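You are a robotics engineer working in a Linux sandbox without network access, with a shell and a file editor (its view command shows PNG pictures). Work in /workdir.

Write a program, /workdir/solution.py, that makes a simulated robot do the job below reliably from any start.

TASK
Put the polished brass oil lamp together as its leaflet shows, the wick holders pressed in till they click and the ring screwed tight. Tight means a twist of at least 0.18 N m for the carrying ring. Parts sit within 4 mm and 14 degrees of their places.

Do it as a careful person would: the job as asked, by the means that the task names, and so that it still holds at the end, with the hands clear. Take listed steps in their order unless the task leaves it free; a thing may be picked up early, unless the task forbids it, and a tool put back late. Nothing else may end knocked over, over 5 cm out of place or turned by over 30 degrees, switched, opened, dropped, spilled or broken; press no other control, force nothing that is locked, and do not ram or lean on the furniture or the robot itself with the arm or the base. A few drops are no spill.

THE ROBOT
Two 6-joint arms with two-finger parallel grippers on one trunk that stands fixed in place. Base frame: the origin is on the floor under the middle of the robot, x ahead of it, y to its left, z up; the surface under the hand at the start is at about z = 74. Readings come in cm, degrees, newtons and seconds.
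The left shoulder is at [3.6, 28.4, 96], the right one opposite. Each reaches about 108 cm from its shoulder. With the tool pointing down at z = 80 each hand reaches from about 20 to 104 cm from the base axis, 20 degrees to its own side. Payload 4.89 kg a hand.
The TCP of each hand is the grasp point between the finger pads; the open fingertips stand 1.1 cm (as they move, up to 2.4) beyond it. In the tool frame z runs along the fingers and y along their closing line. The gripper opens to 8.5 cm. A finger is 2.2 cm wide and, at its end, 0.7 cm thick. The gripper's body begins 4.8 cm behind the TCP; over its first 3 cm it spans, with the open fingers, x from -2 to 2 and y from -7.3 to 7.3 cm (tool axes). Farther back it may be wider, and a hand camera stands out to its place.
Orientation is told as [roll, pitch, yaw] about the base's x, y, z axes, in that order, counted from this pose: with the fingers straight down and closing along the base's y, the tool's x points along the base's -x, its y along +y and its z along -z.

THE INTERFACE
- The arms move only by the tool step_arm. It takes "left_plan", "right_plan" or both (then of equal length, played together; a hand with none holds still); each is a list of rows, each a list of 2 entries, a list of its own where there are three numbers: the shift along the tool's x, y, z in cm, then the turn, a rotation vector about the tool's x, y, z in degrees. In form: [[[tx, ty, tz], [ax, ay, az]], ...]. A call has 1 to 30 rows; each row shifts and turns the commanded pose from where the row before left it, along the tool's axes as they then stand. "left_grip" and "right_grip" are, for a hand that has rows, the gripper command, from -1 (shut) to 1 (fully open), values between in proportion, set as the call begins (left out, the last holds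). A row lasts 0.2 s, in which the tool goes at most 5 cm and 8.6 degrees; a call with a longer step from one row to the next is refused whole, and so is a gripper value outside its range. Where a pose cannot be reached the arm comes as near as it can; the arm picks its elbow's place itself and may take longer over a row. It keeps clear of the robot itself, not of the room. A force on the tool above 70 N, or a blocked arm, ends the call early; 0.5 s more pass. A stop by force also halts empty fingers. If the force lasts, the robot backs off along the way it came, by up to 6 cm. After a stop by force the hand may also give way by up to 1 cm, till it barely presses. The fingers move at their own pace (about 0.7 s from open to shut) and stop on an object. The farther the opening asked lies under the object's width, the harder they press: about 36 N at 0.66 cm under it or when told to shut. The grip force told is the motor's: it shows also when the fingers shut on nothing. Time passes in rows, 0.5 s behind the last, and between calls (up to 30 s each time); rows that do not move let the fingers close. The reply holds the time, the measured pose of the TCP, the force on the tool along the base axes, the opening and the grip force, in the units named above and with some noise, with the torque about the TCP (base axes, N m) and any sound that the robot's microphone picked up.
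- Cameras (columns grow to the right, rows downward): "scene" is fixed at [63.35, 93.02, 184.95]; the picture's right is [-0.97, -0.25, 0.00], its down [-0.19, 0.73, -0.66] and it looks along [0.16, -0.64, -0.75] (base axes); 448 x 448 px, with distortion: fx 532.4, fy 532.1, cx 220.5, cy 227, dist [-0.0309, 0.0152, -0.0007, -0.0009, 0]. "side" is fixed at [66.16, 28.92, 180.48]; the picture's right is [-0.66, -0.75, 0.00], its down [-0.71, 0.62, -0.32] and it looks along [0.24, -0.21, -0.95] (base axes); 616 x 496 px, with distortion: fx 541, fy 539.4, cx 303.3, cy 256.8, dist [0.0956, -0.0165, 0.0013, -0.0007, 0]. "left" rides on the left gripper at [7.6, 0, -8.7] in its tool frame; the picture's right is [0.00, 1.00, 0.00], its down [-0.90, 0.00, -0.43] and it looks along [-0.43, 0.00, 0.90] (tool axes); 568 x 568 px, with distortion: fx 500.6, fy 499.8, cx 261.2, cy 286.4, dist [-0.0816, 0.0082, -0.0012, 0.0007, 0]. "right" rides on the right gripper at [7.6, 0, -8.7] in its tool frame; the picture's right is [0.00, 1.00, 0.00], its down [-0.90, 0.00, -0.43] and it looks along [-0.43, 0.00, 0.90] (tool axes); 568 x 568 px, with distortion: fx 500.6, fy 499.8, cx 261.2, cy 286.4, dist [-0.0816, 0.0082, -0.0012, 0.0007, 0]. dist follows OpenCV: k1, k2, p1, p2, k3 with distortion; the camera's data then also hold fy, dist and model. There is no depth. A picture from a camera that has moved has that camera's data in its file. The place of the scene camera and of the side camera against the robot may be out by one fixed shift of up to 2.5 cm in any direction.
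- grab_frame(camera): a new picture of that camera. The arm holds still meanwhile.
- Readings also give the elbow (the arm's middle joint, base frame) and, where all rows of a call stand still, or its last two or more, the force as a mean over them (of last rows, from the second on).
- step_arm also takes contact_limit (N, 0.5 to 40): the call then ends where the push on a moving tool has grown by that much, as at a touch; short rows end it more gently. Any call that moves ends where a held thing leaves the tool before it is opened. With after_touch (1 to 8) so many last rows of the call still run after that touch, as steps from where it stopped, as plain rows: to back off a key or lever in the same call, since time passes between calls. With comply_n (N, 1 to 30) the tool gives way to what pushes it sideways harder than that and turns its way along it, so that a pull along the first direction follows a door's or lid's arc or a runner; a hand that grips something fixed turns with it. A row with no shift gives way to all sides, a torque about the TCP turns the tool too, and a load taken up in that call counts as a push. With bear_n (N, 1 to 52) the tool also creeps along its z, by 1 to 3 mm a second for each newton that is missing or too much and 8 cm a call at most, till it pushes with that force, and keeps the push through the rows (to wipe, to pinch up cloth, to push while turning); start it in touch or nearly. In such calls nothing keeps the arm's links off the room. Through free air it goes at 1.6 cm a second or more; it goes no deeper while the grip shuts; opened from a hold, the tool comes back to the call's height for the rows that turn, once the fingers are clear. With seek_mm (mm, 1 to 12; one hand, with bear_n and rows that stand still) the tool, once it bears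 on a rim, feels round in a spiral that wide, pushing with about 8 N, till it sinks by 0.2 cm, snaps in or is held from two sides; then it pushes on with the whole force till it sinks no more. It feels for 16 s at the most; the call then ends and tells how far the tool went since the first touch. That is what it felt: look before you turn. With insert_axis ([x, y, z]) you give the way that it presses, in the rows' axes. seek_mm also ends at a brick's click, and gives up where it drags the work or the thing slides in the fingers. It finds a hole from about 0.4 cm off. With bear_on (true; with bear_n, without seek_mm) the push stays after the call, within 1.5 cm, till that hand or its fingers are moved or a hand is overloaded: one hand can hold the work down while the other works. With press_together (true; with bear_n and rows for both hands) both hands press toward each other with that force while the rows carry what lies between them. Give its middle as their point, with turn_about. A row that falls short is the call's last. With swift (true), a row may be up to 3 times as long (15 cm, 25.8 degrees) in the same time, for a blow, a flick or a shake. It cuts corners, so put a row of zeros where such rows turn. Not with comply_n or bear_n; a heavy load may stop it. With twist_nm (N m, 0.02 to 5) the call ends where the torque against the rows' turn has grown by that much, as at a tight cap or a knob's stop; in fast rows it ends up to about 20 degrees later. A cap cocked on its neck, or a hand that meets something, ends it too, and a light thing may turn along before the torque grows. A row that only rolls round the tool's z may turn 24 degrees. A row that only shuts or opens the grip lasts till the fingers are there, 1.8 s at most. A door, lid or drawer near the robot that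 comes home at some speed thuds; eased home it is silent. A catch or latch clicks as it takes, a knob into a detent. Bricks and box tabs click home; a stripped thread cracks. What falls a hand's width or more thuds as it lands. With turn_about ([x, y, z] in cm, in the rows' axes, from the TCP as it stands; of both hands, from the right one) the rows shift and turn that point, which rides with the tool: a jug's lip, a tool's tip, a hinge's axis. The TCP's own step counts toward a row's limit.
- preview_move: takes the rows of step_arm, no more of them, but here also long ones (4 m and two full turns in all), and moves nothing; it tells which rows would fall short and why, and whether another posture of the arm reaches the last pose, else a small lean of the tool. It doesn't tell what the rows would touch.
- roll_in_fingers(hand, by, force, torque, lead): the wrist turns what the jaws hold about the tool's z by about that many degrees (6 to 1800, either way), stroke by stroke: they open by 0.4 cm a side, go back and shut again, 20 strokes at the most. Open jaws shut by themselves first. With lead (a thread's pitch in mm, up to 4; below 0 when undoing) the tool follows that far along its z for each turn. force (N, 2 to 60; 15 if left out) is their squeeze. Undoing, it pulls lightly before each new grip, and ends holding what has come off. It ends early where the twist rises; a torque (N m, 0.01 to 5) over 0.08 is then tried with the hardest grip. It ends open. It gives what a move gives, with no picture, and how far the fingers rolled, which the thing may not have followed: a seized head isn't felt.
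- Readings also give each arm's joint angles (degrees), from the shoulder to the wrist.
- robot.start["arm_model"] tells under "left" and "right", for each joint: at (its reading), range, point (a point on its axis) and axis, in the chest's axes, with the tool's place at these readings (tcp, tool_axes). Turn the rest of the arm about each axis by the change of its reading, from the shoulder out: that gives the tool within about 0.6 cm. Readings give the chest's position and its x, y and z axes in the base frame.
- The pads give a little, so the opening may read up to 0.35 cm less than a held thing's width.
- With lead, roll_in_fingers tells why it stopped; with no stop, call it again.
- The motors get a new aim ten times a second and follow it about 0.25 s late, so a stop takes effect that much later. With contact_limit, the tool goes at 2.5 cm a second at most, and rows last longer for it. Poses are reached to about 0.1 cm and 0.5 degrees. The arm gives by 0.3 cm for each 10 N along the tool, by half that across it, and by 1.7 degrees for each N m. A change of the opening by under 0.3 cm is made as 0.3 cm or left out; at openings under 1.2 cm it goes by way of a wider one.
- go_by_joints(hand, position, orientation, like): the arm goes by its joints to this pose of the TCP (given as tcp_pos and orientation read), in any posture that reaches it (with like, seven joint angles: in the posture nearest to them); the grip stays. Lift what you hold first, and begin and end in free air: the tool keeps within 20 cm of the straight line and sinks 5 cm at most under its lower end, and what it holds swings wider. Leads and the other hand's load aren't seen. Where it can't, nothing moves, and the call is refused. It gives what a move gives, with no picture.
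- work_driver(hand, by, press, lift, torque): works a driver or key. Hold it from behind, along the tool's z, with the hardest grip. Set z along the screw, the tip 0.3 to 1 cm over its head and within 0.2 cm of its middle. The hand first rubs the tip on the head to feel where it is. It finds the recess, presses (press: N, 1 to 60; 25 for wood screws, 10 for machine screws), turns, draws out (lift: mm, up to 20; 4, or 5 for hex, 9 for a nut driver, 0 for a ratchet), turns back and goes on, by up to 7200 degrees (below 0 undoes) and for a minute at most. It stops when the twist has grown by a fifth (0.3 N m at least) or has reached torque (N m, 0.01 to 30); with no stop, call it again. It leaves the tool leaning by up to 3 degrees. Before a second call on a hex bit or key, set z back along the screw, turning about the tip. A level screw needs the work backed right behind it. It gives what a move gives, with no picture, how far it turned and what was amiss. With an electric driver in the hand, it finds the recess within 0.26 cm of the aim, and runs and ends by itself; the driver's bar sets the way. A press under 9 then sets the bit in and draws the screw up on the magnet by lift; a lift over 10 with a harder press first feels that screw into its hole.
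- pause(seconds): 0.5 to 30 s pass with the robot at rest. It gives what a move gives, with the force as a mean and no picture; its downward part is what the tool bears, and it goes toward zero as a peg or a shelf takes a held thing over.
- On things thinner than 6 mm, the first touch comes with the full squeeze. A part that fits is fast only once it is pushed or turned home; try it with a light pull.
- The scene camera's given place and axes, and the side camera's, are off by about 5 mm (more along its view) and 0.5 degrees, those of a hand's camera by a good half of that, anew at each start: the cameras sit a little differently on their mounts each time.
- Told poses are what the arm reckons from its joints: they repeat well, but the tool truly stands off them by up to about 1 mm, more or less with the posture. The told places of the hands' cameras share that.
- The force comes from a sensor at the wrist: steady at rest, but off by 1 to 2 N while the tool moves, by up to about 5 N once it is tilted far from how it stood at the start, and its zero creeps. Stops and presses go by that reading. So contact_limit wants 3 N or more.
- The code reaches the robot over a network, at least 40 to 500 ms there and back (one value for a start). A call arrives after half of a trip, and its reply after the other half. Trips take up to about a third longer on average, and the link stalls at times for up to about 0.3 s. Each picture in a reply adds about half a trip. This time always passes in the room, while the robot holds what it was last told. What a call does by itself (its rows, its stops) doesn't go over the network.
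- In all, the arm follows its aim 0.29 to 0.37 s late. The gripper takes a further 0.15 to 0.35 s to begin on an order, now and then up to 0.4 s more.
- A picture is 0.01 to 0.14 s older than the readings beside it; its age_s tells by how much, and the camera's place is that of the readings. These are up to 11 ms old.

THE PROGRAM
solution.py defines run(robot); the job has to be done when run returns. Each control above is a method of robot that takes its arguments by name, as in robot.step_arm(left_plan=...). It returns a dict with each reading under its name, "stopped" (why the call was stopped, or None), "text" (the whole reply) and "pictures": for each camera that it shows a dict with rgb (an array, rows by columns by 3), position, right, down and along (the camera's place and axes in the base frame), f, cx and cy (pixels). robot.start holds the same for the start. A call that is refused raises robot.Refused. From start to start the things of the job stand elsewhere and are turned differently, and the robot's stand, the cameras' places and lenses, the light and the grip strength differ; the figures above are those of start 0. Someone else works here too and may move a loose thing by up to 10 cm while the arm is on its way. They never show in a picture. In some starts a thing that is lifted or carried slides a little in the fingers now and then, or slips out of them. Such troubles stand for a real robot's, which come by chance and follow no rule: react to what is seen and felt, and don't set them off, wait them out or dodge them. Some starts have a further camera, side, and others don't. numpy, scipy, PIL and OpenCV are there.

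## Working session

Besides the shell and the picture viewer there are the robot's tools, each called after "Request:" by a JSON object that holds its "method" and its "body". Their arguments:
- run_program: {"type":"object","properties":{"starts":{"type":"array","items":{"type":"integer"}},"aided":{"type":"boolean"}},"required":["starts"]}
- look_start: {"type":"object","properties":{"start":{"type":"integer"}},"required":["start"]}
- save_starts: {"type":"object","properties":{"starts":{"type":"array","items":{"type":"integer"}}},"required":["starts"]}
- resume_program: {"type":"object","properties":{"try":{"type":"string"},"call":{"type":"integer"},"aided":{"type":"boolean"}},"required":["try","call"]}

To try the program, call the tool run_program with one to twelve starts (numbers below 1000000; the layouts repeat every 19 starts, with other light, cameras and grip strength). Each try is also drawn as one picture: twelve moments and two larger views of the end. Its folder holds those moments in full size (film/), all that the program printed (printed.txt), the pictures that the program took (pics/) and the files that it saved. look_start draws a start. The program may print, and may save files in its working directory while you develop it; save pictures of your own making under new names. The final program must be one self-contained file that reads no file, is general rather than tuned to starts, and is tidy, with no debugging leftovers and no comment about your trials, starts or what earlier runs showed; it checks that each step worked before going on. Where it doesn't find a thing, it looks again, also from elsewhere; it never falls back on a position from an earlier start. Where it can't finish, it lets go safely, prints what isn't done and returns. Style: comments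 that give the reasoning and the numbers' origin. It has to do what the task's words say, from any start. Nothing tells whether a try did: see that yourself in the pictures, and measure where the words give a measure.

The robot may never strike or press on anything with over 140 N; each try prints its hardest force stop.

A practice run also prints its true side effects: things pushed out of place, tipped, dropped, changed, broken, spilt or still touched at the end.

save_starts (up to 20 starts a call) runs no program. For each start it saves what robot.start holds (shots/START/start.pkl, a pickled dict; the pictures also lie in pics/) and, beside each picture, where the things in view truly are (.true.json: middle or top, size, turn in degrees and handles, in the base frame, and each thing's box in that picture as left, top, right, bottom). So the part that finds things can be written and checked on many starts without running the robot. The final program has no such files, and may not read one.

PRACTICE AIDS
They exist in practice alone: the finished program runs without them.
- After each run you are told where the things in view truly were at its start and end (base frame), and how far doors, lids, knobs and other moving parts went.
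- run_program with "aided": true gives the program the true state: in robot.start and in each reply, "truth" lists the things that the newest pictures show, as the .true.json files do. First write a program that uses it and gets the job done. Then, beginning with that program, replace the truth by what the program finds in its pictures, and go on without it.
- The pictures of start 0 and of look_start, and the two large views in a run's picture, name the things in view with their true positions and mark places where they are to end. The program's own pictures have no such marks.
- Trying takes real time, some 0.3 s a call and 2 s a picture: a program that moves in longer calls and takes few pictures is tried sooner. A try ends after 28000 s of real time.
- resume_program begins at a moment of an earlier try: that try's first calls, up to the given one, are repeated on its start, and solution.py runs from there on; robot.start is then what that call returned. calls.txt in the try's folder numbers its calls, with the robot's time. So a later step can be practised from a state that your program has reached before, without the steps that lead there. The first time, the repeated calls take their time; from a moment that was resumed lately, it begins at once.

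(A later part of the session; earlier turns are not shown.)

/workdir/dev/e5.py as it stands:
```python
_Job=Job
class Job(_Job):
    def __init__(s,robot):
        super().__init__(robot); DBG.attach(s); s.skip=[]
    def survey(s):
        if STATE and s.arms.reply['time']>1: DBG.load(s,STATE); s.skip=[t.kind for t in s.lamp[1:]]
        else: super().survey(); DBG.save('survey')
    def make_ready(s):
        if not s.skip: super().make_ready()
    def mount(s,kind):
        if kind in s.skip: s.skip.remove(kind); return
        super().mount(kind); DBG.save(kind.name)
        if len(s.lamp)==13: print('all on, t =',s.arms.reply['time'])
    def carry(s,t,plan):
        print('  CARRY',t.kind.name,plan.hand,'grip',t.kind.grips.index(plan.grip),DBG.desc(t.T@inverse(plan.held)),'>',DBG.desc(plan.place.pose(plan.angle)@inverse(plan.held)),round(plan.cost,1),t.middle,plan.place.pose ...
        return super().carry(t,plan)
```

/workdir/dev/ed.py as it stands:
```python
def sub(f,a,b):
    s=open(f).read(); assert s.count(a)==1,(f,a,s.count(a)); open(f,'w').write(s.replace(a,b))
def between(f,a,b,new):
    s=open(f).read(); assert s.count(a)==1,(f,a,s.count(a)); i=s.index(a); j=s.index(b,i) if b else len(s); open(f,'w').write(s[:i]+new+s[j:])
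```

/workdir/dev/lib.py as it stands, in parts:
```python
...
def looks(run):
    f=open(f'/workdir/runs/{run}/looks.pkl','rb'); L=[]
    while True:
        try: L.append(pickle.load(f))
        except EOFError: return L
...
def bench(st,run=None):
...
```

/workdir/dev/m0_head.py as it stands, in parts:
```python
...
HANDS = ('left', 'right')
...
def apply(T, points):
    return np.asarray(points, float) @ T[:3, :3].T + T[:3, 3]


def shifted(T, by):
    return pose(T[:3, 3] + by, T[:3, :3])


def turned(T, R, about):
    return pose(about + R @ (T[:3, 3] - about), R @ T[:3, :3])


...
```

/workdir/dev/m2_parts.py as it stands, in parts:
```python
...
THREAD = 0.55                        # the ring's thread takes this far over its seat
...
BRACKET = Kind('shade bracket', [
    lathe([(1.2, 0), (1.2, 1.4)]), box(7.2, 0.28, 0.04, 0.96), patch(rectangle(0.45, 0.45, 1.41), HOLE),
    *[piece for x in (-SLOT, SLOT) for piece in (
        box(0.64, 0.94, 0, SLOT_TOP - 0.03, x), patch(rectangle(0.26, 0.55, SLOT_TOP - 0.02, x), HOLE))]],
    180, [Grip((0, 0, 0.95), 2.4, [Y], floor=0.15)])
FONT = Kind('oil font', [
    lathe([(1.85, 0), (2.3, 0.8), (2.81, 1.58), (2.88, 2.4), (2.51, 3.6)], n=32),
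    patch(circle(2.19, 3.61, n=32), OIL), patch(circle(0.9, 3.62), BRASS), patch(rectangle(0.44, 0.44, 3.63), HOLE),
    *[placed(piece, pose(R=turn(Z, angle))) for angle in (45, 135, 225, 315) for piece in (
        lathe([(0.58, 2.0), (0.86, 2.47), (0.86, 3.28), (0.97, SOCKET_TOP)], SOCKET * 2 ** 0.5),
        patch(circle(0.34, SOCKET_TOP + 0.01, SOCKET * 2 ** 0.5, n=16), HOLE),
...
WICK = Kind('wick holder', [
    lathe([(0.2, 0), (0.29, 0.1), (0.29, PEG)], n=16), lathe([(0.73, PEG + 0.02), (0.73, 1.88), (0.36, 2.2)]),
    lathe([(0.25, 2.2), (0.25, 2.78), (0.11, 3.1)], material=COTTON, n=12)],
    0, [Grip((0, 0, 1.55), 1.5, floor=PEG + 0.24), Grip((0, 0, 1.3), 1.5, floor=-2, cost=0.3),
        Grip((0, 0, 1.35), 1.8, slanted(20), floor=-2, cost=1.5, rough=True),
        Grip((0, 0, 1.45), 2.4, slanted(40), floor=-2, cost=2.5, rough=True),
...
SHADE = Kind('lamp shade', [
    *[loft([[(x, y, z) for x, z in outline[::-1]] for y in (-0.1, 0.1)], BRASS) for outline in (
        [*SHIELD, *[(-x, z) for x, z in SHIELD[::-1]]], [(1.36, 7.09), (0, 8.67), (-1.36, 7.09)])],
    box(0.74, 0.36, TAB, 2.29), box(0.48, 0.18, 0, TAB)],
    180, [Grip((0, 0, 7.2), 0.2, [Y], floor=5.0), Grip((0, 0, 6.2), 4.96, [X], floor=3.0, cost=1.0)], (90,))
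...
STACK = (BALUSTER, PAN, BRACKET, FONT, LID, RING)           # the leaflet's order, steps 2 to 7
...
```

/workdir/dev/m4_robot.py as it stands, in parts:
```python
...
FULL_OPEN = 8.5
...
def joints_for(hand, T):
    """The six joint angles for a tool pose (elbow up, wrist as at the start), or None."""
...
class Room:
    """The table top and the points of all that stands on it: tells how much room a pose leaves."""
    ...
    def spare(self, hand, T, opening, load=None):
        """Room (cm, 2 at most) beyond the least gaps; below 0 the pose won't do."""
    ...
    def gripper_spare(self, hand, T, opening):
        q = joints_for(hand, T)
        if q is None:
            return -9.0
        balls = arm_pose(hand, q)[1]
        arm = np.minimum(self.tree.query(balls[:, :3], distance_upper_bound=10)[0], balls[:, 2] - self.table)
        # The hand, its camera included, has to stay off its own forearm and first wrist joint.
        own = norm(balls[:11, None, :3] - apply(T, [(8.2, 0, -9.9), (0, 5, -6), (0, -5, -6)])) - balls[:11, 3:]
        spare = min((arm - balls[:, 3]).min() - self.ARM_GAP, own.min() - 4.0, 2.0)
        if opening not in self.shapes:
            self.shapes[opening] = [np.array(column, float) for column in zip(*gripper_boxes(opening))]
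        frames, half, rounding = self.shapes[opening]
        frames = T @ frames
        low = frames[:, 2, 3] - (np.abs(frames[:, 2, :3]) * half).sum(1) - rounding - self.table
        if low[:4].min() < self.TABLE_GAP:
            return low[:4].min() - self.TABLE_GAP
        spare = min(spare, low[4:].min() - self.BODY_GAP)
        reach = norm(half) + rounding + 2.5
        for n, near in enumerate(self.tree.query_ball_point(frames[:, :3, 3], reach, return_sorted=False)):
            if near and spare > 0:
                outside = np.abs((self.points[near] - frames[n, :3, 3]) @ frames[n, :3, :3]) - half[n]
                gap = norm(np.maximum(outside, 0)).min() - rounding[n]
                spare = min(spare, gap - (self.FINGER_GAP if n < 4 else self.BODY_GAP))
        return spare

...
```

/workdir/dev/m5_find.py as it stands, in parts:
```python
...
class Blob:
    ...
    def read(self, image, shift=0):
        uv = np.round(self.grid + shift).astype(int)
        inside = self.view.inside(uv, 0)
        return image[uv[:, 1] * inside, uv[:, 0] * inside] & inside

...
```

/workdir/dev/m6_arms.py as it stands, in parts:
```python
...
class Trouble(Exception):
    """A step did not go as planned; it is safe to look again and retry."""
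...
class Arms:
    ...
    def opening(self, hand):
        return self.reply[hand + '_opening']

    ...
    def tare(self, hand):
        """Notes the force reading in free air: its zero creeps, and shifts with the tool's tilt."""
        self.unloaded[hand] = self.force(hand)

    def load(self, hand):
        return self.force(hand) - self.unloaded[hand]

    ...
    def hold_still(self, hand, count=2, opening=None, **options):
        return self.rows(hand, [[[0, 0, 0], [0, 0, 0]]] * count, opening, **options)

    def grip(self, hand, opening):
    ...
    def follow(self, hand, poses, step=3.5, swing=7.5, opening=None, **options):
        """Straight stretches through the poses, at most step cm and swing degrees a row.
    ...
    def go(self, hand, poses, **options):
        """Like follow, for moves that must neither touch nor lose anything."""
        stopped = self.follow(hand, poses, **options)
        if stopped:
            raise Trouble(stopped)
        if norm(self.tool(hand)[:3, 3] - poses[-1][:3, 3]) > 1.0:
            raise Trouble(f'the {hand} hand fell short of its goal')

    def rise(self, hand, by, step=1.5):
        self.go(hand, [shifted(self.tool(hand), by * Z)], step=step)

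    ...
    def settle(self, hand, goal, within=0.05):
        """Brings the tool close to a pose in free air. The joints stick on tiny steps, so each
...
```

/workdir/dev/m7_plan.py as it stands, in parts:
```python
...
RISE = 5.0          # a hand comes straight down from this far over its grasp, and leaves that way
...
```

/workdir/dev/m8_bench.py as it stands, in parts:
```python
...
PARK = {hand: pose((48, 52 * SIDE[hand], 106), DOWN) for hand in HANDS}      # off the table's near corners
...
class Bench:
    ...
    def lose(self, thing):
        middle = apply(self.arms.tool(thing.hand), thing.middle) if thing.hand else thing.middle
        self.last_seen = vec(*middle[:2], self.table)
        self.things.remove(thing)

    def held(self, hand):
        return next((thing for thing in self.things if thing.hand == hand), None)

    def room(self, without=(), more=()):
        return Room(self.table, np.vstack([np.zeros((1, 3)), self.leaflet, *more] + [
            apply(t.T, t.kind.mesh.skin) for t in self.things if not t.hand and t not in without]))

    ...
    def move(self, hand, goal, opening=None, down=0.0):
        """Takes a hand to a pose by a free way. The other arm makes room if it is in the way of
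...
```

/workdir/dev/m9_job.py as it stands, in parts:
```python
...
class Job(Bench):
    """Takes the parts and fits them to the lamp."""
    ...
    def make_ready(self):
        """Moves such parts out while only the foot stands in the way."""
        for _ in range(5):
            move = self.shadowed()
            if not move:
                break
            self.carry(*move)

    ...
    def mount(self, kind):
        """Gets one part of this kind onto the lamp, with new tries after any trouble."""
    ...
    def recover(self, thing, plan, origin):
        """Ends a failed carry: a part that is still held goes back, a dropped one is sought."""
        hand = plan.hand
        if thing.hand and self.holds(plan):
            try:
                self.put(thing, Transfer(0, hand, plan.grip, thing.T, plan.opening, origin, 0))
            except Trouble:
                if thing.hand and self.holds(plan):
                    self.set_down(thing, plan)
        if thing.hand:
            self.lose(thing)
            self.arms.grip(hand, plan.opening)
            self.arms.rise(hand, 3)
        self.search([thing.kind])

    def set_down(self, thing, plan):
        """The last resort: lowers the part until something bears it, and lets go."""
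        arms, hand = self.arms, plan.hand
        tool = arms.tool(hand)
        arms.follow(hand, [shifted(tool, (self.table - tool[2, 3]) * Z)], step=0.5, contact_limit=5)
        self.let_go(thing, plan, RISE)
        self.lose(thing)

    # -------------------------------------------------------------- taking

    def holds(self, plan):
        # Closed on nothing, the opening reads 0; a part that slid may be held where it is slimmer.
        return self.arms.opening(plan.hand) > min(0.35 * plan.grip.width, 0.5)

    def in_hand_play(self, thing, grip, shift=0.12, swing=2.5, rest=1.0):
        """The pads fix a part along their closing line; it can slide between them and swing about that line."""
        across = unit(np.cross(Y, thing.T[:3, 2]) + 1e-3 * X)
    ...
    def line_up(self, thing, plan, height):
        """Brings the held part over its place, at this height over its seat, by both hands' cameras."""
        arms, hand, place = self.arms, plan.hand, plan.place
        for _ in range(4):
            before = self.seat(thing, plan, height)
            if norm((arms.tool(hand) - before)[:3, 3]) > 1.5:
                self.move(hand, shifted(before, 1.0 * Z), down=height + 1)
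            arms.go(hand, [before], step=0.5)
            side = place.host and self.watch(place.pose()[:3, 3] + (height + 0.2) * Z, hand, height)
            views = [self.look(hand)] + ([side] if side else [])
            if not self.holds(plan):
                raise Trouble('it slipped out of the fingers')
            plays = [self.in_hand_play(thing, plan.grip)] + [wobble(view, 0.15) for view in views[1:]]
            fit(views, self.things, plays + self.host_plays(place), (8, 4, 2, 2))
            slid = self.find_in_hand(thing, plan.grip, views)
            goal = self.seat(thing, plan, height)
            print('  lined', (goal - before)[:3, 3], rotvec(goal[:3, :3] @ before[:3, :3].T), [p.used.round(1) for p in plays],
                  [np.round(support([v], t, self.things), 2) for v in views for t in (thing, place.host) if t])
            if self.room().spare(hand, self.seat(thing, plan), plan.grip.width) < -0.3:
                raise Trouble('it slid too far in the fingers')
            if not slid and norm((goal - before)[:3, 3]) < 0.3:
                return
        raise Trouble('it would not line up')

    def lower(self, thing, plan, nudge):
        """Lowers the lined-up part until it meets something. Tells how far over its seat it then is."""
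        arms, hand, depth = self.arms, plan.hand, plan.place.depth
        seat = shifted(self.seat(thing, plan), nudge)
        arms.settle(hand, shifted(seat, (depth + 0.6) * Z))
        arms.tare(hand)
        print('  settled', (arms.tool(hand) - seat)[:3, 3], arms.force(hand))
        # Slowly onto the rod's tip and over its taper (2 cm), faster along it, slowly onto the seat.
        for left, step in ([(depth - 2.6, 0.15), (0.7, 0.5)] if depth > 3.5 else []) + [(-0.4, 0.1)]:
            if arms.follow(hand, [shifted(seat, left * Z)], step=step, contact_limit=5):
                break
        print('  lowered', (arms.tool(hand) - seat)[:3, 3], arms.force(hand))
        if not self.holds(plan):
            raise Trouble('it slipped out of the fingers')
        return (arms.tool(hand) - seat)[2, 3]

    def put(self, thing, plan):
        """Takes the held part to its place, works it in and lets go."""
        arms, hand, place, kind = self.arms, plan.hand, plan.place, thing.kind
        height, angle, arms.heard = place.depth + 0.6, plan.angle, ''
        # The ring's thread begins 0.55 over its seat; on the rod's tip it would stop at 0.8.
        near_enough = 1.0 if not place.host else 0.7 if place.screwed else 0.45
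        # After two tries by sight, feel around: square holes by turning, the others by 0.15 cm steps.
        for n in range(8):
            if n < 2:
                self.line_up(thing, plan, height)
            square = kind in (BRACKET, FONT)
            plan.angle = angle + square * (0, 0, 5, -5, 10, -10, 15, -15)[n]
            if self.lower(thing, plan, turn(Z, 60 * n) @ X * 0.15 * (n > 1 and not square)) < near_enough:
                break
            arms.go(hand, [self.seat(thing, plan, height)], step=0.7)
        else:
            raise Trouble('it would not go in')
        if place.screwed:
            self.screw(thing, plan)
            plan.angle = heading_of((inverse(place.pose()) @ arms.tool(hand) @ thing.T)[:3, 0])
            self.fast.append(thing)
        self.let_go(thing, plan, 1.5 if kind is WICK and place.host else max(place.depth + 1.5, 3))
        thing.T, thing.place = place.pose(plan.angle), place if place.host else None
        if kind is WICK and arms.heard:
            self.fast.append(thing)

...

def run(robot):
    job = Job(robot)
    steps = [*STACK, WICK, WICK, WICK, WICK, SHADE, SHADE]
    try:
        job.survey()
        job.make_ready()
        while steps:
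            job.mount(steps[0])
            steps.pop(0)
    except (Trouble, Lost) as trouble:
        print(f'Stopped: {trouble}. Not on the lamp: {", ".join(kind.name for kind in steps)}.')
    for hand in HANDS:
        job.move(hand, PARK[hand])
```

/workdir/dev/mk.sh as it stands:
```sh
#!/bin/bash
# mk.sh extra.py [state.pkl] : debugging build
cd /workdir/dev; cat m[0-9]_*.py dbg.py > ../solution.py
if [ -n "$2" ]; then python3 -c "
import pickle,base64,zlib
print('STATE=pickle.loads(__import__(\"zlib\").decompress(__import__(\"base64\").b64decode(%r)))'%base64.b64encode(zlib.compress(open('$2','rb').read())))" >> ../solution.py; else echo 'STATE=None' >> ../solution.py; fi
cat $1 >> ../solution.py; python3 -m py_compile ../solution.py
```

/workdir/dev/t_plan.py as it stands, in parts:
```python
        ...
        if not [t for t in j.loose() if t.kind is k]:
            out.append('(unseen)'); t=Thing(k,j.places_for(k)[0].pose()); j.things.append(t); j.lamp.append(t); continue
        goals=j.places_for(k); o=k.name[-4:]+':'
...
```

```bash
cd /workdir; grep -E "^#|seek_mm" runs/014_start3/log.txt | grep -vE 'settled|down' | sed 's/array//g; s/  */ /g' | cut -c1-420 | awk '/lined/{print substr($0,1,60) " ... " substr($0,length($0)-70); next} /seek_mm/{print substr($0,index($0,"] h")); next} {print}' | head -60
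```

```text
# CARRY wick holder left grip 0 h91 l-8 > h-47 l82 2.5 [71.59 -4.36 74.77] [85.13 13.94 87.1 ]
# seen wick holder [-0.03 0.05 0. ] 1.0 78
# held 1.48 [-0. 0.06 0.01] [ 0.03 -0.19 -0. ] (0.9285714285714286, 98)
# lined [-0.02 -0.03 -0.05] [-0.28 0.46 -0.33] [([ 0.2, 2.4, ... ])] [([ 0.82, 96. ]), ([ 0.76, 234. ]), ([ 1., 14.]), ([ 0.93, 236. ])]
# lowered [-0.06 0.02 0.15] [-1.2 1.7 -1.1]
# lined [-0.02 0.02 0.01] [-0.05 -0.31 -0.15] [([-0. , -0.8, ...  [([ 0.82, 97. ]), ([ 0.75, 220. ]), ([ 0.97, 31. ]), ([ 0.92, 260. ])]
# lowered [-0.03 -0.03 0.79] [-1. 1.5 -1.3]
] h-47 l83 F [-1.32, 1.49, 3.33] [-0.13, -0.17, -0.09] 1.48 stopped in row 2 (left hand): it sank and bears again, or is held from two sides; the commanded pose is now the measured one ['the left tool went since the first touch: [-0.18, 0.11, -0.69]']
# SEEK 0.22 0 stopped in row 2 (left hand): it sank and bears again, or is held from two sides; the commanded pose is now the measured one [0. 0.09 0.11] [-0.32 -0.41 5.43] 5.5 
# lined [ 0.02 -0.03 -0.03] [-0.04 -0.08 0.11] [([-0.3, 0.3, ...  [([ 0.82, 97. ]), ([ 0.75, 220. ]), ([ 0.97, 30. ]), ([ 0.93, 258. ])]
# lowered [-0.02 -0.04 0.76] [-1.7 1.3 -2.2]
] h-47 l83 F [-1.55, 0.05, 3.07] [-0.16, -0.22, -0.06] 1.48 stopped in row 2 (left hand): it sank and bears again, or is held from two sides; the commanded pose is now the measured one ['the left tool went since the first touch: [0.0, -0.1, -0.63]']
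# SEEK 0.22 90 stopped in row 2 (left hand): it sank and bears again, or is held from two sides; the commanded pose is now the measured one [-0.06 0.11 0.14] [-0.35 -1.85 5.87] 4.7 
# lined [-0.02 0.03 0.03] [-0.01 -0.08 -0. ] [([ 0.2, 0.3, - ...  [([ 0.81, 97. ]), ([ 0.77, 225. ]), ([ 0.97, 31. ]), ([ 0.92, 259. ])]
# lowered [-0.01 -0.01 0.8 ] [-1.3 1.1 -1.7]
] h-47 l83 F [-0.83, 2.13, 2.71] [-0.17, -0.27, -0.03] 1.48 stopped in row 2 (left hand): it sank and bears again, or is held from two sides; the commanded pose is now the measured one ['the left tool went since the first touch: [0.18, -0.01, -0.69]']
# SEEK 0.22 180 stopped in row 2 (left hand): it sank and bears again, or is held from two sides; the commanded pose is now the measured one [-0.06 0. 0.09] [0.37 0.23 5.71] 4.3 
# lined [ 0.01 -0.01 -0.05] [-0.25 -0.31 0.03] [([-0.3, -0.2 ...  [([ 0.83, 95. ]), ([ 0.77, 224. ]), ([ 0.97, 29. ]), ([ 0.93, 258. ])]
# wick holder: it slid too far in the fingers
# lined [-0.04 0.03 0.01] [-0.14 -0.01 -0.14] [([ 0.1, -1.1, ...  -0.01 -0.14] [([ 0.1, -1.1, -0.3, -0.2, -0.1, 0. ])] [([ 0.97, 97. ])]
# lowered [-0.02 0. 0.05] [-0.2 0.3 -0.2]
# lined [-0.03 0.01 0.01] [-0.13 -0. 0.01] [([ 0.1, -0.8, -0 ... .13 -0. 0.01] [([ 0.1, -0.8, -0. , 0. , -0.1, 0. ])] [([ 0.91, 107. ])]
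# lowered [ 0.06 -0.03 0.03] [0.3 0.1 0.1]
# lined [ 0.02 0.01 -0.04] [-0.21 -0.01 0.07] [([-0.3, 0.6,  ... 0.21 -0.01 0.07] [([-0.3, 0.6, 0. , 0.1, -0.1, 0. ])] [([ 0.94, 99. ])]
# lowered [ 0.01 -0.03 0.05] [-0.1 0.5 -0.4]
# lined [ 0. 0. -0.02] [-0.15 -0. -0.1 ] [([-0.1, 0. , 0. ,  ... 0.15 -0. -0.1 ] [([-0.1, 0. , 0. , -0.1, -0.1, 0. ])] [([ 0.94, 97. ])]
# lowered [-0. 0.02 0.06] [-0.2 0.3 0. ]
# lined [-0.01 0.02 0. ] [ 0.03 0. -0.04] [([ 0. , -0.3, -0. ... 0.03 0. -0.04] [([ 0. , -0.3, -0.2, -0.1, 0. , 0. ])] [([ 0.95, 97. ])]
# lowered [ 0.02 -0.02 0.08] [-0.1 0.1 0. ]
# lined [ 0.01 -0.03 0.01] [ 0.27 0.01 -0.04] [([ 0. , 0.2,  ... .27 0.01 -0.04] [([ 0. , 0.2, 0.2, -0.1, 0.1, 0. ])] [([ 0.97, 100. ])]
# lowered [ 0.06 -0.02 0.07] [-0.3 0.3 0.2]
# lined [0.02 0.04 0.01] [-0.13 -0. -0.03] [([ 0.1, 0.4, -0. ... .13 -0. -0.03] [([ 0.1, 0.4, -0.3, -0. , -0.1, 0. ])] [([ 0.93, 97. ])]
# lowered [-0.05 -0.04 0.06] [-0.2 0.3 0. ]
# Stopped: done. Not on the lamp: wick holder, wick holder, wick holder, wick holder, lamp shade, lamp shade.
```

```bash
cd /workdir/dev; cat > t1.py <<'E'
exec(open('lib.py').read())
run='014_start3'
L=looks(run); l=[l for l in L if l['call']>=373][1]; print(l['call'])
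l0=[l for l in L if l['call']<=373][-1]
b=bench(l,run); b0=bench(l0,run); w=[t for t in b0.things if t.hand][0]
for dz in (0,-.7,-1.3,-1.4,-1.5):
    T=shifted(l0['tools']['left'],dz*Z); print(dz,joints_for('left',T),b.room().spare('left',T,1.5))
E
python3 t1.py
```

```text
378Traceback (most recent call last):
  File "/workdir/dev/t1.py", line 5, in <module>
    b=bench(l,run); b0=bench(l0,run); w=[t for t in b0.things if t.hand][0]
  File "<string>", line 58, in bench
IndexError: list index out of range
```

```bash
cd /workdir/dev; sed -i "s/bench(l,run); b0=bench(l0,run)/bench(l,'013_start3'); b0=bench(l0,'013_start3')/" t1.py; cat >> t1.py <<'E'
T=shifted(l0['tools']['left'],-1.4*Z)
for t in b.things:
    if not t.hand: print(t.kind.name,round(Room(b.table,apply(t.T,t.kind.mesh.skin)).spare('left',T,1.5),2),end='; ')
E
python3 t1.py
```

```text
378
0 [ -4.03  60.22  86.33 224.62  39.76  -8.94] 1.3161604341532271
-0.7 [ -4.03  61.01  86.04 225.12  39.76  -8.94] 0.6161604341531959
-1.3 [ -4.03  61.69  85.78 225.55  39.76  -8.94] 0.016160434153229986
-1.4 [ -4.03  61.81  85.73 225.61  39.76  -8.94] -0.08383956584677854
-1.5 [ -4.03  61.92  85.69 225.68  39.76  -8.94] -0.18383956584678707
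lamp foot -0.08; drip pan -0.08; shade bracket -0.08; wooden block -0.08; shade rack -0.08; lamp shade -0.08; lamp shade -0.08; oil font -0.08; font lid -0.08; wick holder -0.08; wick holder -0.08; wick holder -0.08; baluster -0.08; carrying ring -0.08; 
```

```bash
cd /workdir/dev; python3 - <<'E'
exec(open('ed.py').read())
between('m9_job.py',"    def lower(self, thing, plan, nudge):","        if place.screwed:\n            self.screw",'''    def lower(self, thing, plan):
        """Lowers the lined-up part until it meets something. Tells whether it has reached its seat."""
        arms, hand, place = self.arms, plan.hand, plan.place
        seat = self.seat(thing, plan)
        # A wick holder stops 0.2 short of its click, the ring at its thread.
        near_enough = 1.0 if not place.host else THREAD + 0.17 if place.screwed else 0.45

        def height():
            return arms.tool(hand)[2, 3] - seat[2, 3]

        def sink(line):
            # Slowly onto the rod's tip and over its taper (2 cm), faster along it, slowly onto the seat.
            for left, step in ([(place.depth - 2.6, 0.15), (0.7, 0.5)] if place.depth > 3.5 else []) + [(-0.4, 0.1)]:
                if left < height() and arms.follow(hand, [shifted(line, left * Z)], step=step, contact_limit=5):
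                    break
            print('  lowered', (arms.tool(hand) - seat)[:3, 3], arms.load(hand))

        arms.settle(hand, shifted(seat, (place.depth + 0.6) * Z))
        arms.tare(hand)
        sink(seat)
        if self.holds(plan) and height() > max(place.depth - 0.35, near_enough):
            # It stands on the rim. At 7 N the feeling drags far less than the 10 N that would shift the foot.
            felt = arms.hold_still(hand, bear_n=7, seek_mm=4, insert_axis=(-arms.tool(hand)[2, :3]).tolist())
            print('  felt', (arms.tool(hand) - seat)[:3, 3], felt)
            if near_enough < height() < place.depth - 0.35:
                sink(shifted(arms.tool(hand), -height() * Z))
        if not self.holds(plan):
            raise Trouble('it slipped out of the fingers')
        return height() < near_enough

    def put(self, thing, plan):
        """Takes the held part to its place, works it in and lets go."""
        arms, hand, place, kind = self.arms, plan.hand, plan.place, thing.kind
        height, angle, arms.heard = place.depth + 0.6, plan.angle, ''
        # A square hole that catches on the rod's taper is tried a little turned.
        for more in (0, 0, 5, -5, 10, -10) if kind in (BRACKET, FONT) else (0, 0, 0):
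            plan.angle = angle + more
            self.line_up(thing, plan, height)
            if self.lower(thing, plan):
                break
            arms.go(hand, [shifted(arms.tool(hand), (self.seat(thing, plan, height) - arms.tool(hand))[2, 3] * Z)], step=0.7)
        else:
            raise Trouble('it would not go in')
''')
sub('m9_job.py',"plan.grip.width) < -0.3:","plan.grip.width) < -0.45:")
sub('m4_robot.py',"""        spare = min((arm - balls[:, 3]).min() - self.ARM_GAP, own.min() - 4.0, 2.0)
""","""        spare = min((arm - balls[:, 3]).min() - self.ARM_GAP, own.min() - 4.0, 2.0)
        spare = max(spare, spare / 2)          # these gaps are wide, so a shortfall counts half
""")
between('m9_job.py',"def run(robot):",None,'''def run(robot):
    job = Job(robot)
    steps = [*STACK, WICK, WICK, WICK, WICK, SHADE, SHADE]
    try:
        job.survey()
        job.make_ready()
        while steps:
            job.mount(steps[0])
            steps.pop(0)
    except (Trouble, Lost) as trouble:
        print(f'Stopped: {trouble}. Not done: {", ".join(kind.name for kind in steps)}.')
    for hand in HANDS:
        try:
            job.withdraw(hand)
        except Trouble as trouble:
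            print(f'The {hand} hand is not parked: {trouble}')
''')
between('m9_job.py',"    def set_down(self, thing, plan):","    # -------------------------------------------------------------- taking",'''    def set_down(self, hand):
        """The last resort: lowers the held part until something bears it, and lets go."""
        arms, tool = self.arms, self.arms.tool(hand)
        arms.follow(hand, [shifted(tool, (self.table - tool[2, 3]) * Z)], step=0.5, contact_limit=5)
        self.lose(self.held(hand))
        arms.grip(hand, min(arms.opening(hand) + 1.2, FULL_OPEN))
        arms.rise(hand, RISE)

    def withdraw(self, hand):
        if self.held(hand):
            self.set_down(hand)
        self.move(hand, PARK[hand])

''')
sub('m9_job.py',"self.set_down(thing, plan)","self.set_down(hand)")
E
sed -i 's/j.places_for(k)/j.goals(k)/' t_plan.py; ./mk.sh e5.py
```

```text
(no output)
```

Request:
{"method": "run_program", "body": {"starts": [100,101,102,103,104,105,106,107], "aided": true}}

```text
start 100: the program crashed; ended at 675 s after 320 calls; force stops 1, the hardest at 70 N; side effects: none; picture: runs/015_start100/film.png
truly, at the start (base frame, cm): baluster middle [65.6, 25.1, 76.3], turned 5.0 degrees; drip pan middle [78.6, 27.1, 74.9], turned 49.0 degrees; shade bracket middle [71.4, 40.3, 74.7], turned 179.0 degrees; oil font middle [87.2, -4.7, 75.8], turned 22.0 degrees; font lid middle [64.0, 18.3, 76.1], turned -77.0 degrees; lamp shade middle [85.0, -24.2, 78.6], turned -90.0 degrees; lamp shade middle [85.0, -29.8, 78.6], turned -90.0 degrees; wick holder middle [97.0, -22.3, 74.7], turned -156.0 degrees; wick holder middle [61.8, -7.6, 74.7], turned 136.0 degrees; wick holder middle [83.9, -15.2, 74.7], turned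 128.0 degrees; wick holder middle [92.5, -33.8, 74.7], turned -13.0 degrees; carrying ring middle [94.6, 19.4, 74.9], turned 152.0 degrees; lamp foot middle [81.0, 10.0, 83.5], turned -90.0 degrees
truly, at the end (base frame, cm): baluster middle [68.2, 23.7, 78.9], turned -62.0 degrees; drip pan middle [68.2, 23.8, 82.1], turned -33.0 degrees; shade bracket middle [68.2, 23.8, 83.7], turned 25.0 degrees; oil font middle [68.2, 23.8, 86.2], turned -66.0 degrees; font lid middle [68.2, 23.9, 90.1], turned -153.0 degrees; lamp shade middle [85.0, -24.2, 78.6], turned -90.0 degrees; lamp shade middle [85.0, -29.8, 78.6], turned -90.0 degrees; wick holder middle [97.0, -22.3, 74.7], turned -156.0 degrees; wick holder middle [61.8, -7.6, 74.7], turned 136.0 degrees; wick holder middle [83.9, -15.2, 74.7], turned 128.0 degrees; wick holder middle [92.5, -33.8, 74.7], turned -13.0 degrees; carrying ring middle [68.3, 23.8, 94.9], turned 1.0 degrees; lamp foot middle [68.3, 23.8, 83.5], turned -154.0 degrees
131 font lid: the fingers missed it
316 carrying ring: the fingers lost it while screwing
Traceback (most recent call last):
  File "solution.py", line 1598, in carry
    self.put(thing, plan)
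    ~~~~~~~~^^^^^^^^^^^^^
  File "solution.py", line 1775, in put
    self.screw(thing, plan)
    ~~~~~~~~~~^^^^^^^^^^^^^
  File "solution.py", line 1867, in screw
    raise Trouble('the fingers lost it while screwing')
<run_path>.Trouble: the fingers lost it while screwing

During handling of the above exception, another exception occurred:

Traceback (most recent call last):
  File "solution.py", line 1878, in run
    job.mount(steps[0])
    ~~~~~~~~~^^^^^^^^^^
  File "solution.py", line 1961, in mount
    super().mount(kind); DBG.save(kind.name)
    ~~~~~~~~~~~~~^^^^^^
  File "solution.py", line 1570, in mount
    if not self.carry(thing, plan):
           ~~~~~~~~~~^^^^^^^^^^^^^
  File "solution.py", line 1965, in carry
    return super().carry(t,plan)
           ~~~~~~~~~~~~~^^^^^^^^
  File "solution.py", line 1602, in carry
    self.recover(thing, plan, origin)
    ~~~~~~~~~~~~^^^^^^^^^^^^^^^^^^^^^
  File "solution.py", line 1615, in recover
    self.lose(thing)
    ~~~~~~~~~^^^^^^^
  File "solution.py", line 1324, in lose
    self.things.remove(thing)
    ~~~~~~~~~~~~~~~~~~^^^^^^^
ValueError: list.remove(x): x not in list

start 101: the program ran to its end; ended at 238 s after 114 calls; force stops 0; side effects: none; picture: runs/015_start101/film.png
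truly, at the start (base frame, cm): baluster middle [91.8, 9.4, 76.3], turned 120.0 degrees; drip pan middle [73.6, 24.1, 74.9], turned -105.0 degrees; shade bracket middle [91.5, 40.7, 74.7], turned -91.0 degrees; oil font middle [72.1, -41.0, 75.8], turned 161.0 degrees; font lid middle [101.7, 26.9, 76.1], turned -119.0 degrees; lamp shade middle [85.0, -29.2, 78.6], turned -90.0 degrees; lamp shade middle [85.0, -34.8, 78.6], turned -90.0 degrees; wick holder middle [67.4, -5.0, 74.7], turned -52.0 degrees; wick holder middle [61.8, -16.6, 74.7], turned 31.0 degrees; wick holder middle [82.8, -13.8, 74.7], turned -91.0 degrees; wick holder middle [67.1, 5.9, 74.7], turned -17.0 degrees; carrying ring middle [82.8, -6.6, 74.9], turned 139.0 degrees; lamp foot middle [81.0, 5.0, 83.5], turned -90.0 degrees
truly, at the end (base frame, cm): baluster middle [81.0, 4.9, 78.9], turned 119.0 degrees; drip pan middle [81.0, 5.0, 82.1], turned -120.0 degrees; shade bracket middle [81.0, 5.1, 83.7], turned -91.0 degrees; oil font middle [72.1, -38.0, 75.8], turned 177.0 degrees; font lid middle [101.7, 26.9, 76.1], turned -119.0 degrees; lamp shade middle [85.0, -29.2, 78.6], turned -90.0 degrees; lamp shade middle [85.0, -34.8, 78.6], turned -90.0 degrees; wick holder middle [67.4, -5.0, 74.7], turned -52.0 degrees; wick holder middle [61.8, -16.6, 74.7], turned 31.0 degrees; wick holder middle [82.8, -13.8, 74.7], turned -91.0 degrees; wick holder middle [67.1, 5.9, 74.7], turned -17.0 degrees; carrying ring middle [82.8, -6.6, 74.9], turned 139.0 degrees
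109 oil font: stopped in row 5 (right hand): the held thing left the tool; the commanded pose is now the measured one
112 Stopped: the right hand fell short of its goal. Not done: oil font, font lid, carrying ring, wick holder, wick holder, wick holder, wick holder, lamp shade, lamp shade.

start 102: the program ran to its end; ended at 978 s after 486 calls; force stops 0; side effects: none; picture: runs/015_start102/film.png
truly, at the start (base frame, cm): baluster middle [96.9, 49.1, 76.3], turned -29.0 degrees; drip pan middle [83.6, 36.2, 74.9], turned -9.0 degrees; shade bracket middle [61.2, 33.2, 74.7], turned 92.0 degrees; oil font middle [86.6, -10.3, 75.8], turned -100.0 degrees; font lid middle [69.4, 38.6, 76.1], turned -97.0 degrees; lamp shade middle [85.0, -24.2, 78.6], turned -90.0 degrees; lamp shade middle [85.0, -29.8, 78.6], turned -90.0 degrees; wick holder middle [70.7, 11.7, 74.7], turned -90.0 degrees; wick holder middle [67.9, 4.4, 74.7], turned 127.0 degrees; wick holder middle [74.7, -25.8, 74.7], turned 135.0 degrees; wick holder middle [75.2, 0.3, 74.7], turned 158.0 degrees; carrying ring middle [65.8, -29.2, 74.9], turned 6.0 degrees; lamp foot middle [81.0, 10.0, 83.5], turned -90.0 degrees
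truly, at the end (base frame, cm): baluster middle [81.1, 9.9, 78.9], turned -48.0 degrees; drip pan middle [81.0, 10.0, 82.1], turned -27.0 degrees; shade bracket middle [81.0, 10.0, 83.7], turned 87.0 degrees; oil font middle [81.1, 10.0, 86.2], turned -93.0 degrees; font lid middle [81.1, 10.0, 90.1], turned -125.0 degrees; lamp shade middle [80.6, 2.4, 87.4], turned -93.0 degrees; lamp shade middle [81.4, 17.5, 87.4], turned -93.0 degrees; wick holder middle [77.3, 14.2, 88.5], turned -160.0 degrees; wick holder middle [85.3, 13.7, 88.5], turned 131.0 degrees; wick holder middle [84.8, 5.7, 88.5], turned -123.0 degrees; wick holder middle [76.8, 6.2, 88.5], turned 168.0 degrees; carrying ring middle [81.1, 10.0, 94.9], turned 36.0 degrees
394 wick holder: no free way for the left hand
484 all on, t = 967.3

start 103: the program crashed; ended at 567 s after 272 calls; force stops 1, the hardest at 70 N; side effects: none; picture: runs/015_start103/film.png
truly, at the start (base frame, cm): baluster middle [67.8, 26.6, 76.3], turned -121.0 degrees; drip pan middle [85.6, 25.8, 74.9], turned -89.0 degrees; shade bracket middle [86.9, 38.0, 74.7], turned 172.0 degrees; oil font middle [88.4, -6.6, 75.8], turned -32.0 degrees; font lid middle [62.2, 43.8, 76.1], turned 164.0 degrees; lamp shade middle [85.0, -24.2, 78.6], turned -90.0 degrees; lamp shade middle [85.0, -29.8, 78.6], turned -90.0 degrees; wick holder middle [92.7, 7.9, 74.7], turned 2.0 degrees; wick holder middle [77.4, -38.9, 74.7], turned 151.0 degrees; wick holder middle [84.2, -17.6, 74.7], turned -143.0 degrees; wick holder middle [70.8, 0.0, 74.7], turned 158.0 degrees; carrying ring middle [70.9, -30.8, 74.9], turned -41.0 degrees; lamp foot middle [81.0, 10.0, 83.5], turned -90.0 degrees
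truly, at the end (base frame, cm): baluster middle [79.0, -7.7, 78.9], turned 131.0 degrees; drip pan middle [78.9, -7.6, 82.1], turned 163.0 degrees; shade bracket middle [78.9, -7.6, 83.7], turned -3.0 degrees; oil font middle [78.9, -7.6, 86.2], turned -94.0 degrees; font lid middle [78.9, -7.7, 90.1], turned 41.0 degrees; lamp shade middle [85.0, -24.2, 78.6], turned -90.0 degrees; lamp shade middle [85.0, -29.8, 78.6], turned -90.0 degrees; wick holder middle [68.1, 16.0, 74.7], turned -90.0 degrees; wick holder middle [77.4, -38.9, 74.7], turned 151.0 degrees; wick holder middle [84.2, -17.6, 74.7], turned -143.0 degrees; wick holder middle [70.8, 0.0, 74.7], turned 158.0 degrees; carrying ring middle [78.9, -7.6, 94.9], turned 149.0 degrees; lamp foot middle [79.0, -7.6, 83.5], turned 177.0 degrees; oil lamp leaflet middle [112.3, 10.8, 87.3], turned -93.0 degrees
40 wick holder: it is not where it was
268 carrying ring: the fingers lost it while screwing
Traceback (most recent call last):
  File "solution.py", line 1598, in carry
    self.put(thing, plan)
    ~~~~~~~~^^^^^^^^^^^^^
  File "solution.py", line 1775, in put
    self.screw(thing, plan)
    ~~~~~~~~~~^^^^^^^^^^^^^
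  File "solution.py", line 1867, in screw
    raise Trouble('the fingers lost it while screwing')
<run_path>.Trouble: the fingers lost it while screwing

During handling of the above exception, another exception occurred:

Traceback (most recent call last):
  File "solution.py", line 1878, in run
    job.mount(steps[0])
    ~~~~~~~~~^^^^^^^^^^
  File "solution.py", line 1961, in mount
    super().mount(kind); DBG.save(kind.name)
    ~~~~~~~~~~~~~^^^^^^
  File "solution.py", line 1570, in mount
    if not self.carry(thing, plan):
           ~~~~~~~~~~^^^^^^^^^^^^^
  File "solution.py", line 1965, in carry
    return super().carry(t,plan)
           ~~~~~~~~~~~~~^^^^^^^^
  File "solution.py", line 1602, in carry
    self.recover(thing, plan, origin)
    ~~~~~~~~~~~~^^^^^^^^^^^^^^^^^^^^^
  File "solution.py", line 1615, in recover
    self.lose(thing)
    ~~~~~~~~~^^^^^^^
  File "solution.py", line 1324, in lose
    self.things.remove(thing)
    ~~~~~~~~~~~~~~~~~~^^^^^^^
ValueError: list.remove(x): x not in list

start 104: the program ran to its end; ended at 985 s after 448 calls; force stops 0; side effects: none; picture: runs/015_start104/film.png
truly, at the start (base frame, cm): baluster middle [66.4, 6.3, 76.3], turned -85.0 degrees; drip pan middle [95.8, 34.8, 74.9], turned -135.0 degrees; shade bracket middle [72.2, 46.9, 74.7], turned -179.0 degrees; oil font middle [81.1, -12.3, 75.8], turned 59.0 degrees; font lid middle [66.7, 28.6, 76.1], turned -176.0 degrees; lamp shade middle [85.0, -29.2, 78.6], turned -90.0 degrees; lamp shade middle [85.0, -34.8, 78.6], turned -90.0 degrees; wick holder middle [69.8, 13.8, 74.7], turned -12.0 degrees; wick holder middle [64.6, -5.3, 74.7], turned -109.0 degrees; wick holder middle [93.2, -30.8, 74.7], turned 37.0 degrees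; wick holder middle [63.2, -31.9, 74.7], turned -128.0 degrees; carrying ring middle [84.3, 20.8, 74.9], turned 160.0 degrees; lamp foot middle [81.0, 5.0, 83.5], turned -90.0 degrees
truly, at the end (base frame, cm): baluster middle [81.1, 4.9, 78.9], turned -86.0 degrees; drip pan middle [81.0, 4.9, 82.1], turned -153.0 degrees; shade bracket middle [81.0, 4.9, 83.7], turned 89.0 degrees; oil font middle [81.0, 5.0, 86.2], turned 88.0 degrees; font lid middle [81.0, 5.0, 90.1], turned 171.0 degrees; lamp shade middle [81.1, 12.5, 87.4], turned -91.0 degrees; lamp shade middle [80.8, -2.7, 87.4], turned -91.0 degrees; wick holder middle [77.1, 9.1, 88.5], turned -166.0 degrees; wick holder middle [85.1, 8.9, 88.5], turned 137.0 degrees; wick holder middle [76.8, 1.1, 88.5], turned -148.0 degrees; wick holder middle [84.8, 0.9, 88.5], turned -137.0 degrees; carrying ring middle [81.0, 5.0, 94.9], turned 36.0 degrees
87 shade bracket: the fingers missed it
446 all on, t = 973.6

start 105: the program ran to its end; ended at 1254 s after 568 calls; force stops 0; side effects: none; picture: runs/015_start105/film.png
truly, at the start (base frame, cm): baluster middle [70.4, 12.2, 76.3], turned 93.0 degrees; drip pan middle [89.0, 31.6, 74.9], turned -65.0 degrees; shade bracket middle [90.3, 55.3, 74.7], turned 70.0 degrees; oil font middle [85.3, -9.4, 75.8], turned -157.0 degrees; font lid middle [73.9, 40.3, 76.1], turned 114.0 degrees; lamp shade middle [90.0, -19.2, 78.6], turned -90.0 degrees; lamp shade middle [90.0, -24.8, 78.6], turned -90.0 degrees; wick holder middle [80.1, -27.8, 74.7], turned -156.0 degrees; wick holder middle [98.9, 9.2, 74.7], turned 17.0 degrees; wick holder middle [66.4, 26.7, 74.7], turned -77.0 degrees; wick holder middle [66.5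, -18.9, 74.7], turned 35.0 degrees; carrying ring middle [67.8, -2.0, 74.9], turned 172.0 degrees
truly, at the end (base frame, cm): baluster middle [86.0, 15.0, 78.9], turned 99.0 degrees; drip pan middle [86.0, 14.9, 82.1], turned -73.0 degrees; shade bracket middle [86.0, 14.9, 83.7], turned -88.0 degrees; oil font middle [86.0, 14.9, 86.2], turned -178.0 degrees; font lid middle [85.9, 14.9, 90.1], turned 89.0 degrees; lamp shade middle [90.0, -19.2, 78.6], turned -90.0 degrees; lamp shade middle [90.0, -24.8, 78.6], turned -90.0 degrees; wick holder middle [89.9, 19.1, 88.6], turned 127.0 degrees; wick holder middle [82.2, 10.8, 88.5], turned -101.0 degrees; wick holder middle [90.2, 11.1, 88.5], turned -138.0 degrees; wick holder middle [72.7, -13.5, 76.2], turned 125.0 degrees; carrying ring middle [86.1, 15.0, 94.9], turned 46.0 degrees
40 wick holder: it is not where it was
316 wick holder: stopped in row 8 (right hand): the held thing left the tool; the commanded pose is now the measured one
566 Stopped: the wick holder is nowhere to be seen. Not done: wick holder, lamp shade, lamp shade.

start 106: the program ran to its end; ended at 1112 s after 508 calls; force stops 0; side effects: none; picture: runs/015_start106/film.png
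truly, at the start (base frame, cm): baluster middle [72.8, 15.0, 76.3], turned 10.0 degrees; drip pan middle [93.2, 22.4, 74.9], turned 54.0 degrees; shade bracket middle [98.0, 45.6, 74.7], turned -166.0 degrees; oil font middle [86.2, -16.6, 75.8], turned 104.0 degrees; font lid middle [73.6, 29.0, 76.1], turned -77.0 degrees; lamp shade middle [90.0, -29.2, 78.6], turned -90.0 degrees; lamp shade middle [90.0, -34.8, 78.6], turned -90.0 degrees; wick holder middle [72.7, -7.6, 74.7], turned 158.0 degrees; wick holder middle [100.1, 0.2, 74.7], turned -60.0 degrees; wick holder middle [66.1, -26.3, 74.7], turned -105.0 degrees; wick holder middle [65.6, -18.6, 74.7], turned 68.0 degrees; carrying ring middle [73.6, 0.1, 74.9], turned -52.0 degrees
truly, at the end (base frame, cm): baluster middle [86.4, 5.1, 78.9], turned 9.0 degrees; drip pan middle [86.3, 5.2, 82.1], turned 37.0 degrees; shade bracket middle [86.3, 5.2, 83.7], turned 89.0 degrees; oil font middle [86.3, 5.2, 86.2], turned 89.0 degrees; font lid middle [86.3, 5.2, 90.1], turned -93.0 degrees; lamp shade middle [86.4, 12.8, 87.4], turned -90.0 degrees; lamp shade middle [86.2, -2.3, 87.4], turned -90.0 degrees; wick holder middle [82.3, 1.3, 88.5], turned 174.0 degrees; wick holder middle [90.4, 9.1, 88.5], turned 127.0 degrees; wick holder middle [82.4, 9.3, 88.5], turned 172.0 degrees; wick holder middle [90.3, 1.1, 88.5], turned -141.0 degrees; carrying ring middle [86.3, 5.2, 94.9], turned 37.0 degrees
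103 shade bracket: it is not where it was
112 shade bracket: stopped in row 5 (left hand): the held thing left the tool; the commanded pose is now the measured one
170 font lid: stopped in row 10 (left hand): the held thing left the tool; the commanded pose is now the measured one
506 all on, t = 1099.7

start 107: the program crashed; ended at 854 s after 510 calls; force stops 0; side effects: none; picture: runs/015_start107/film.png
truly, at the start (base frame, cm): baluster middle [65.9, 7.8, 76.3], turned -89.0 degrees; drip pan middle [92.5, 27.6, 74.9], turned -126.0 degrees; shade bracket middle [75.3, 33.1, 74.7], turned 96.0 degrees; oil font middle [77.2, -20.5, 75.8], turned -79.0 degrees; font lid middle [69.0, 19.6, 76.1], turned -100.0 degrees; lamp shade middle [85.0, -29.2, 78.6], turned -90.0 degrees; lamp shade middle [85.0, -34.8, 78.6], turned -90.0 degrees; wick holder middle [86.2, -13.8, 74.7], turned 50.0 degrees; wick holder middle [59.0, 1.3, 74.7], turned -43.0 degrees; wick holder middle [77.0, -36.4, 74.7], turned 109.0 degrees; wick holder middle [71.3, 10.2, 74.7], turned 77.0 degrees; carrying ring middle [81.8, -7.3, 74.9], turned 1.0 degrees; lamp foot middle [81.0, 5.0, 83.5], turned -90.0 degrees
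truly, at the end (base frame, cm): baluster middle [82.2, 4.7, 78.9], turned 39.0 degrees; drip pan middle [82.2, 4.6, 82.1], turned -11.0 degrees; shade bracket middle [82.2, 4.6, 83.7], turned 39.0 degrees; oil font middle [82.2, 4.6, 86.2], turned 39.0 degrees; font lid middle [82.2, 4.7, 90.1], turned 28.0 degrees; lamp shade middle [85.0, -29.2, 78.6], turned -90.0 degrees; lamp shade middle [85.0, -34.8, 78.6], turned -90.0 degrees; wick holder middle [86.2, -13.8, 74.7], turned 50.0 degrees; wick holder middle [59.0, 1.3, 74.7], turned -43.0 degrees; wick holder middle [77.0, -36.4, 74.7], turned 109.0 degrees; wick holder middle [71.3, 10.2, 74.7], turned 77.0 degrees; carrying ring middle [82.1, 4.6, 94.9], turned 179.0 degrees; lamp foot middle [82.1, 4.6, 83.5], turned 42.0 degrees; oil lamp leaflet middle [113.3, 6.5, 87.3], turned -89.0 degrees
331 carrying ring: it is not seen in its place
432 carrying ring: it is not seen in its place
503 carrying ring: the fingers lost it while screwing
Traceback (most recent call last):
  File "solution.py", line 1598, in carry
    self.put(thing, plan)
    ~~~~~~~~^^^^^^^^^^^^^
  File "solution.py", line 1775, in put
    self.screw(thing, plan)
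    ~~~~~~~~~~^^^^^^^^^^^^^
  File "solution.py", line 1867, in screw
    raise Trouble('the fingers lost it while screwing')
<run_path>.Trouble: the fingers lost it while screwing

During handling of the above exception, another exception occurred:

Traceback (most recent call last):
  File "solution.py", line 1878, in run
    job.mount(steps[0])
    ~~~~~~~~~^^^^^^^^^^
  File "solution.py", line 1961, in mount
    super().mount(kind); DBG.save(kind.name)
    ~~~~~~~~~~~~~^^^^^^
  File "solution.py", line 1570, in mount
    if not self.carry(thing, plan):
           ~~~~~~~~~~^^^^^^^^^^^^^
  File "solution.py", line 1965, in carry
    return super().carry(t,plan)
           ~~~~~~~~~~~~~^^^^^^^^
  File "solution.py", line 1602, in carry
    self.recover(thing, plan, origin)
    ~~~~~~~~~~~~^^^^^^^^^^^^^^^^^^^^^
  File "solution.py", line 1615, in recover
    self.lose(thing)
    ~~~~~~~~~^^^^^^^
  File "solution.py", line 1324, in lose
    self.things.remove(thing)
    ~~~~~~~~~~~~~~~~~~^^^^^^^
ValueError: list.remove(x): x not in list
```

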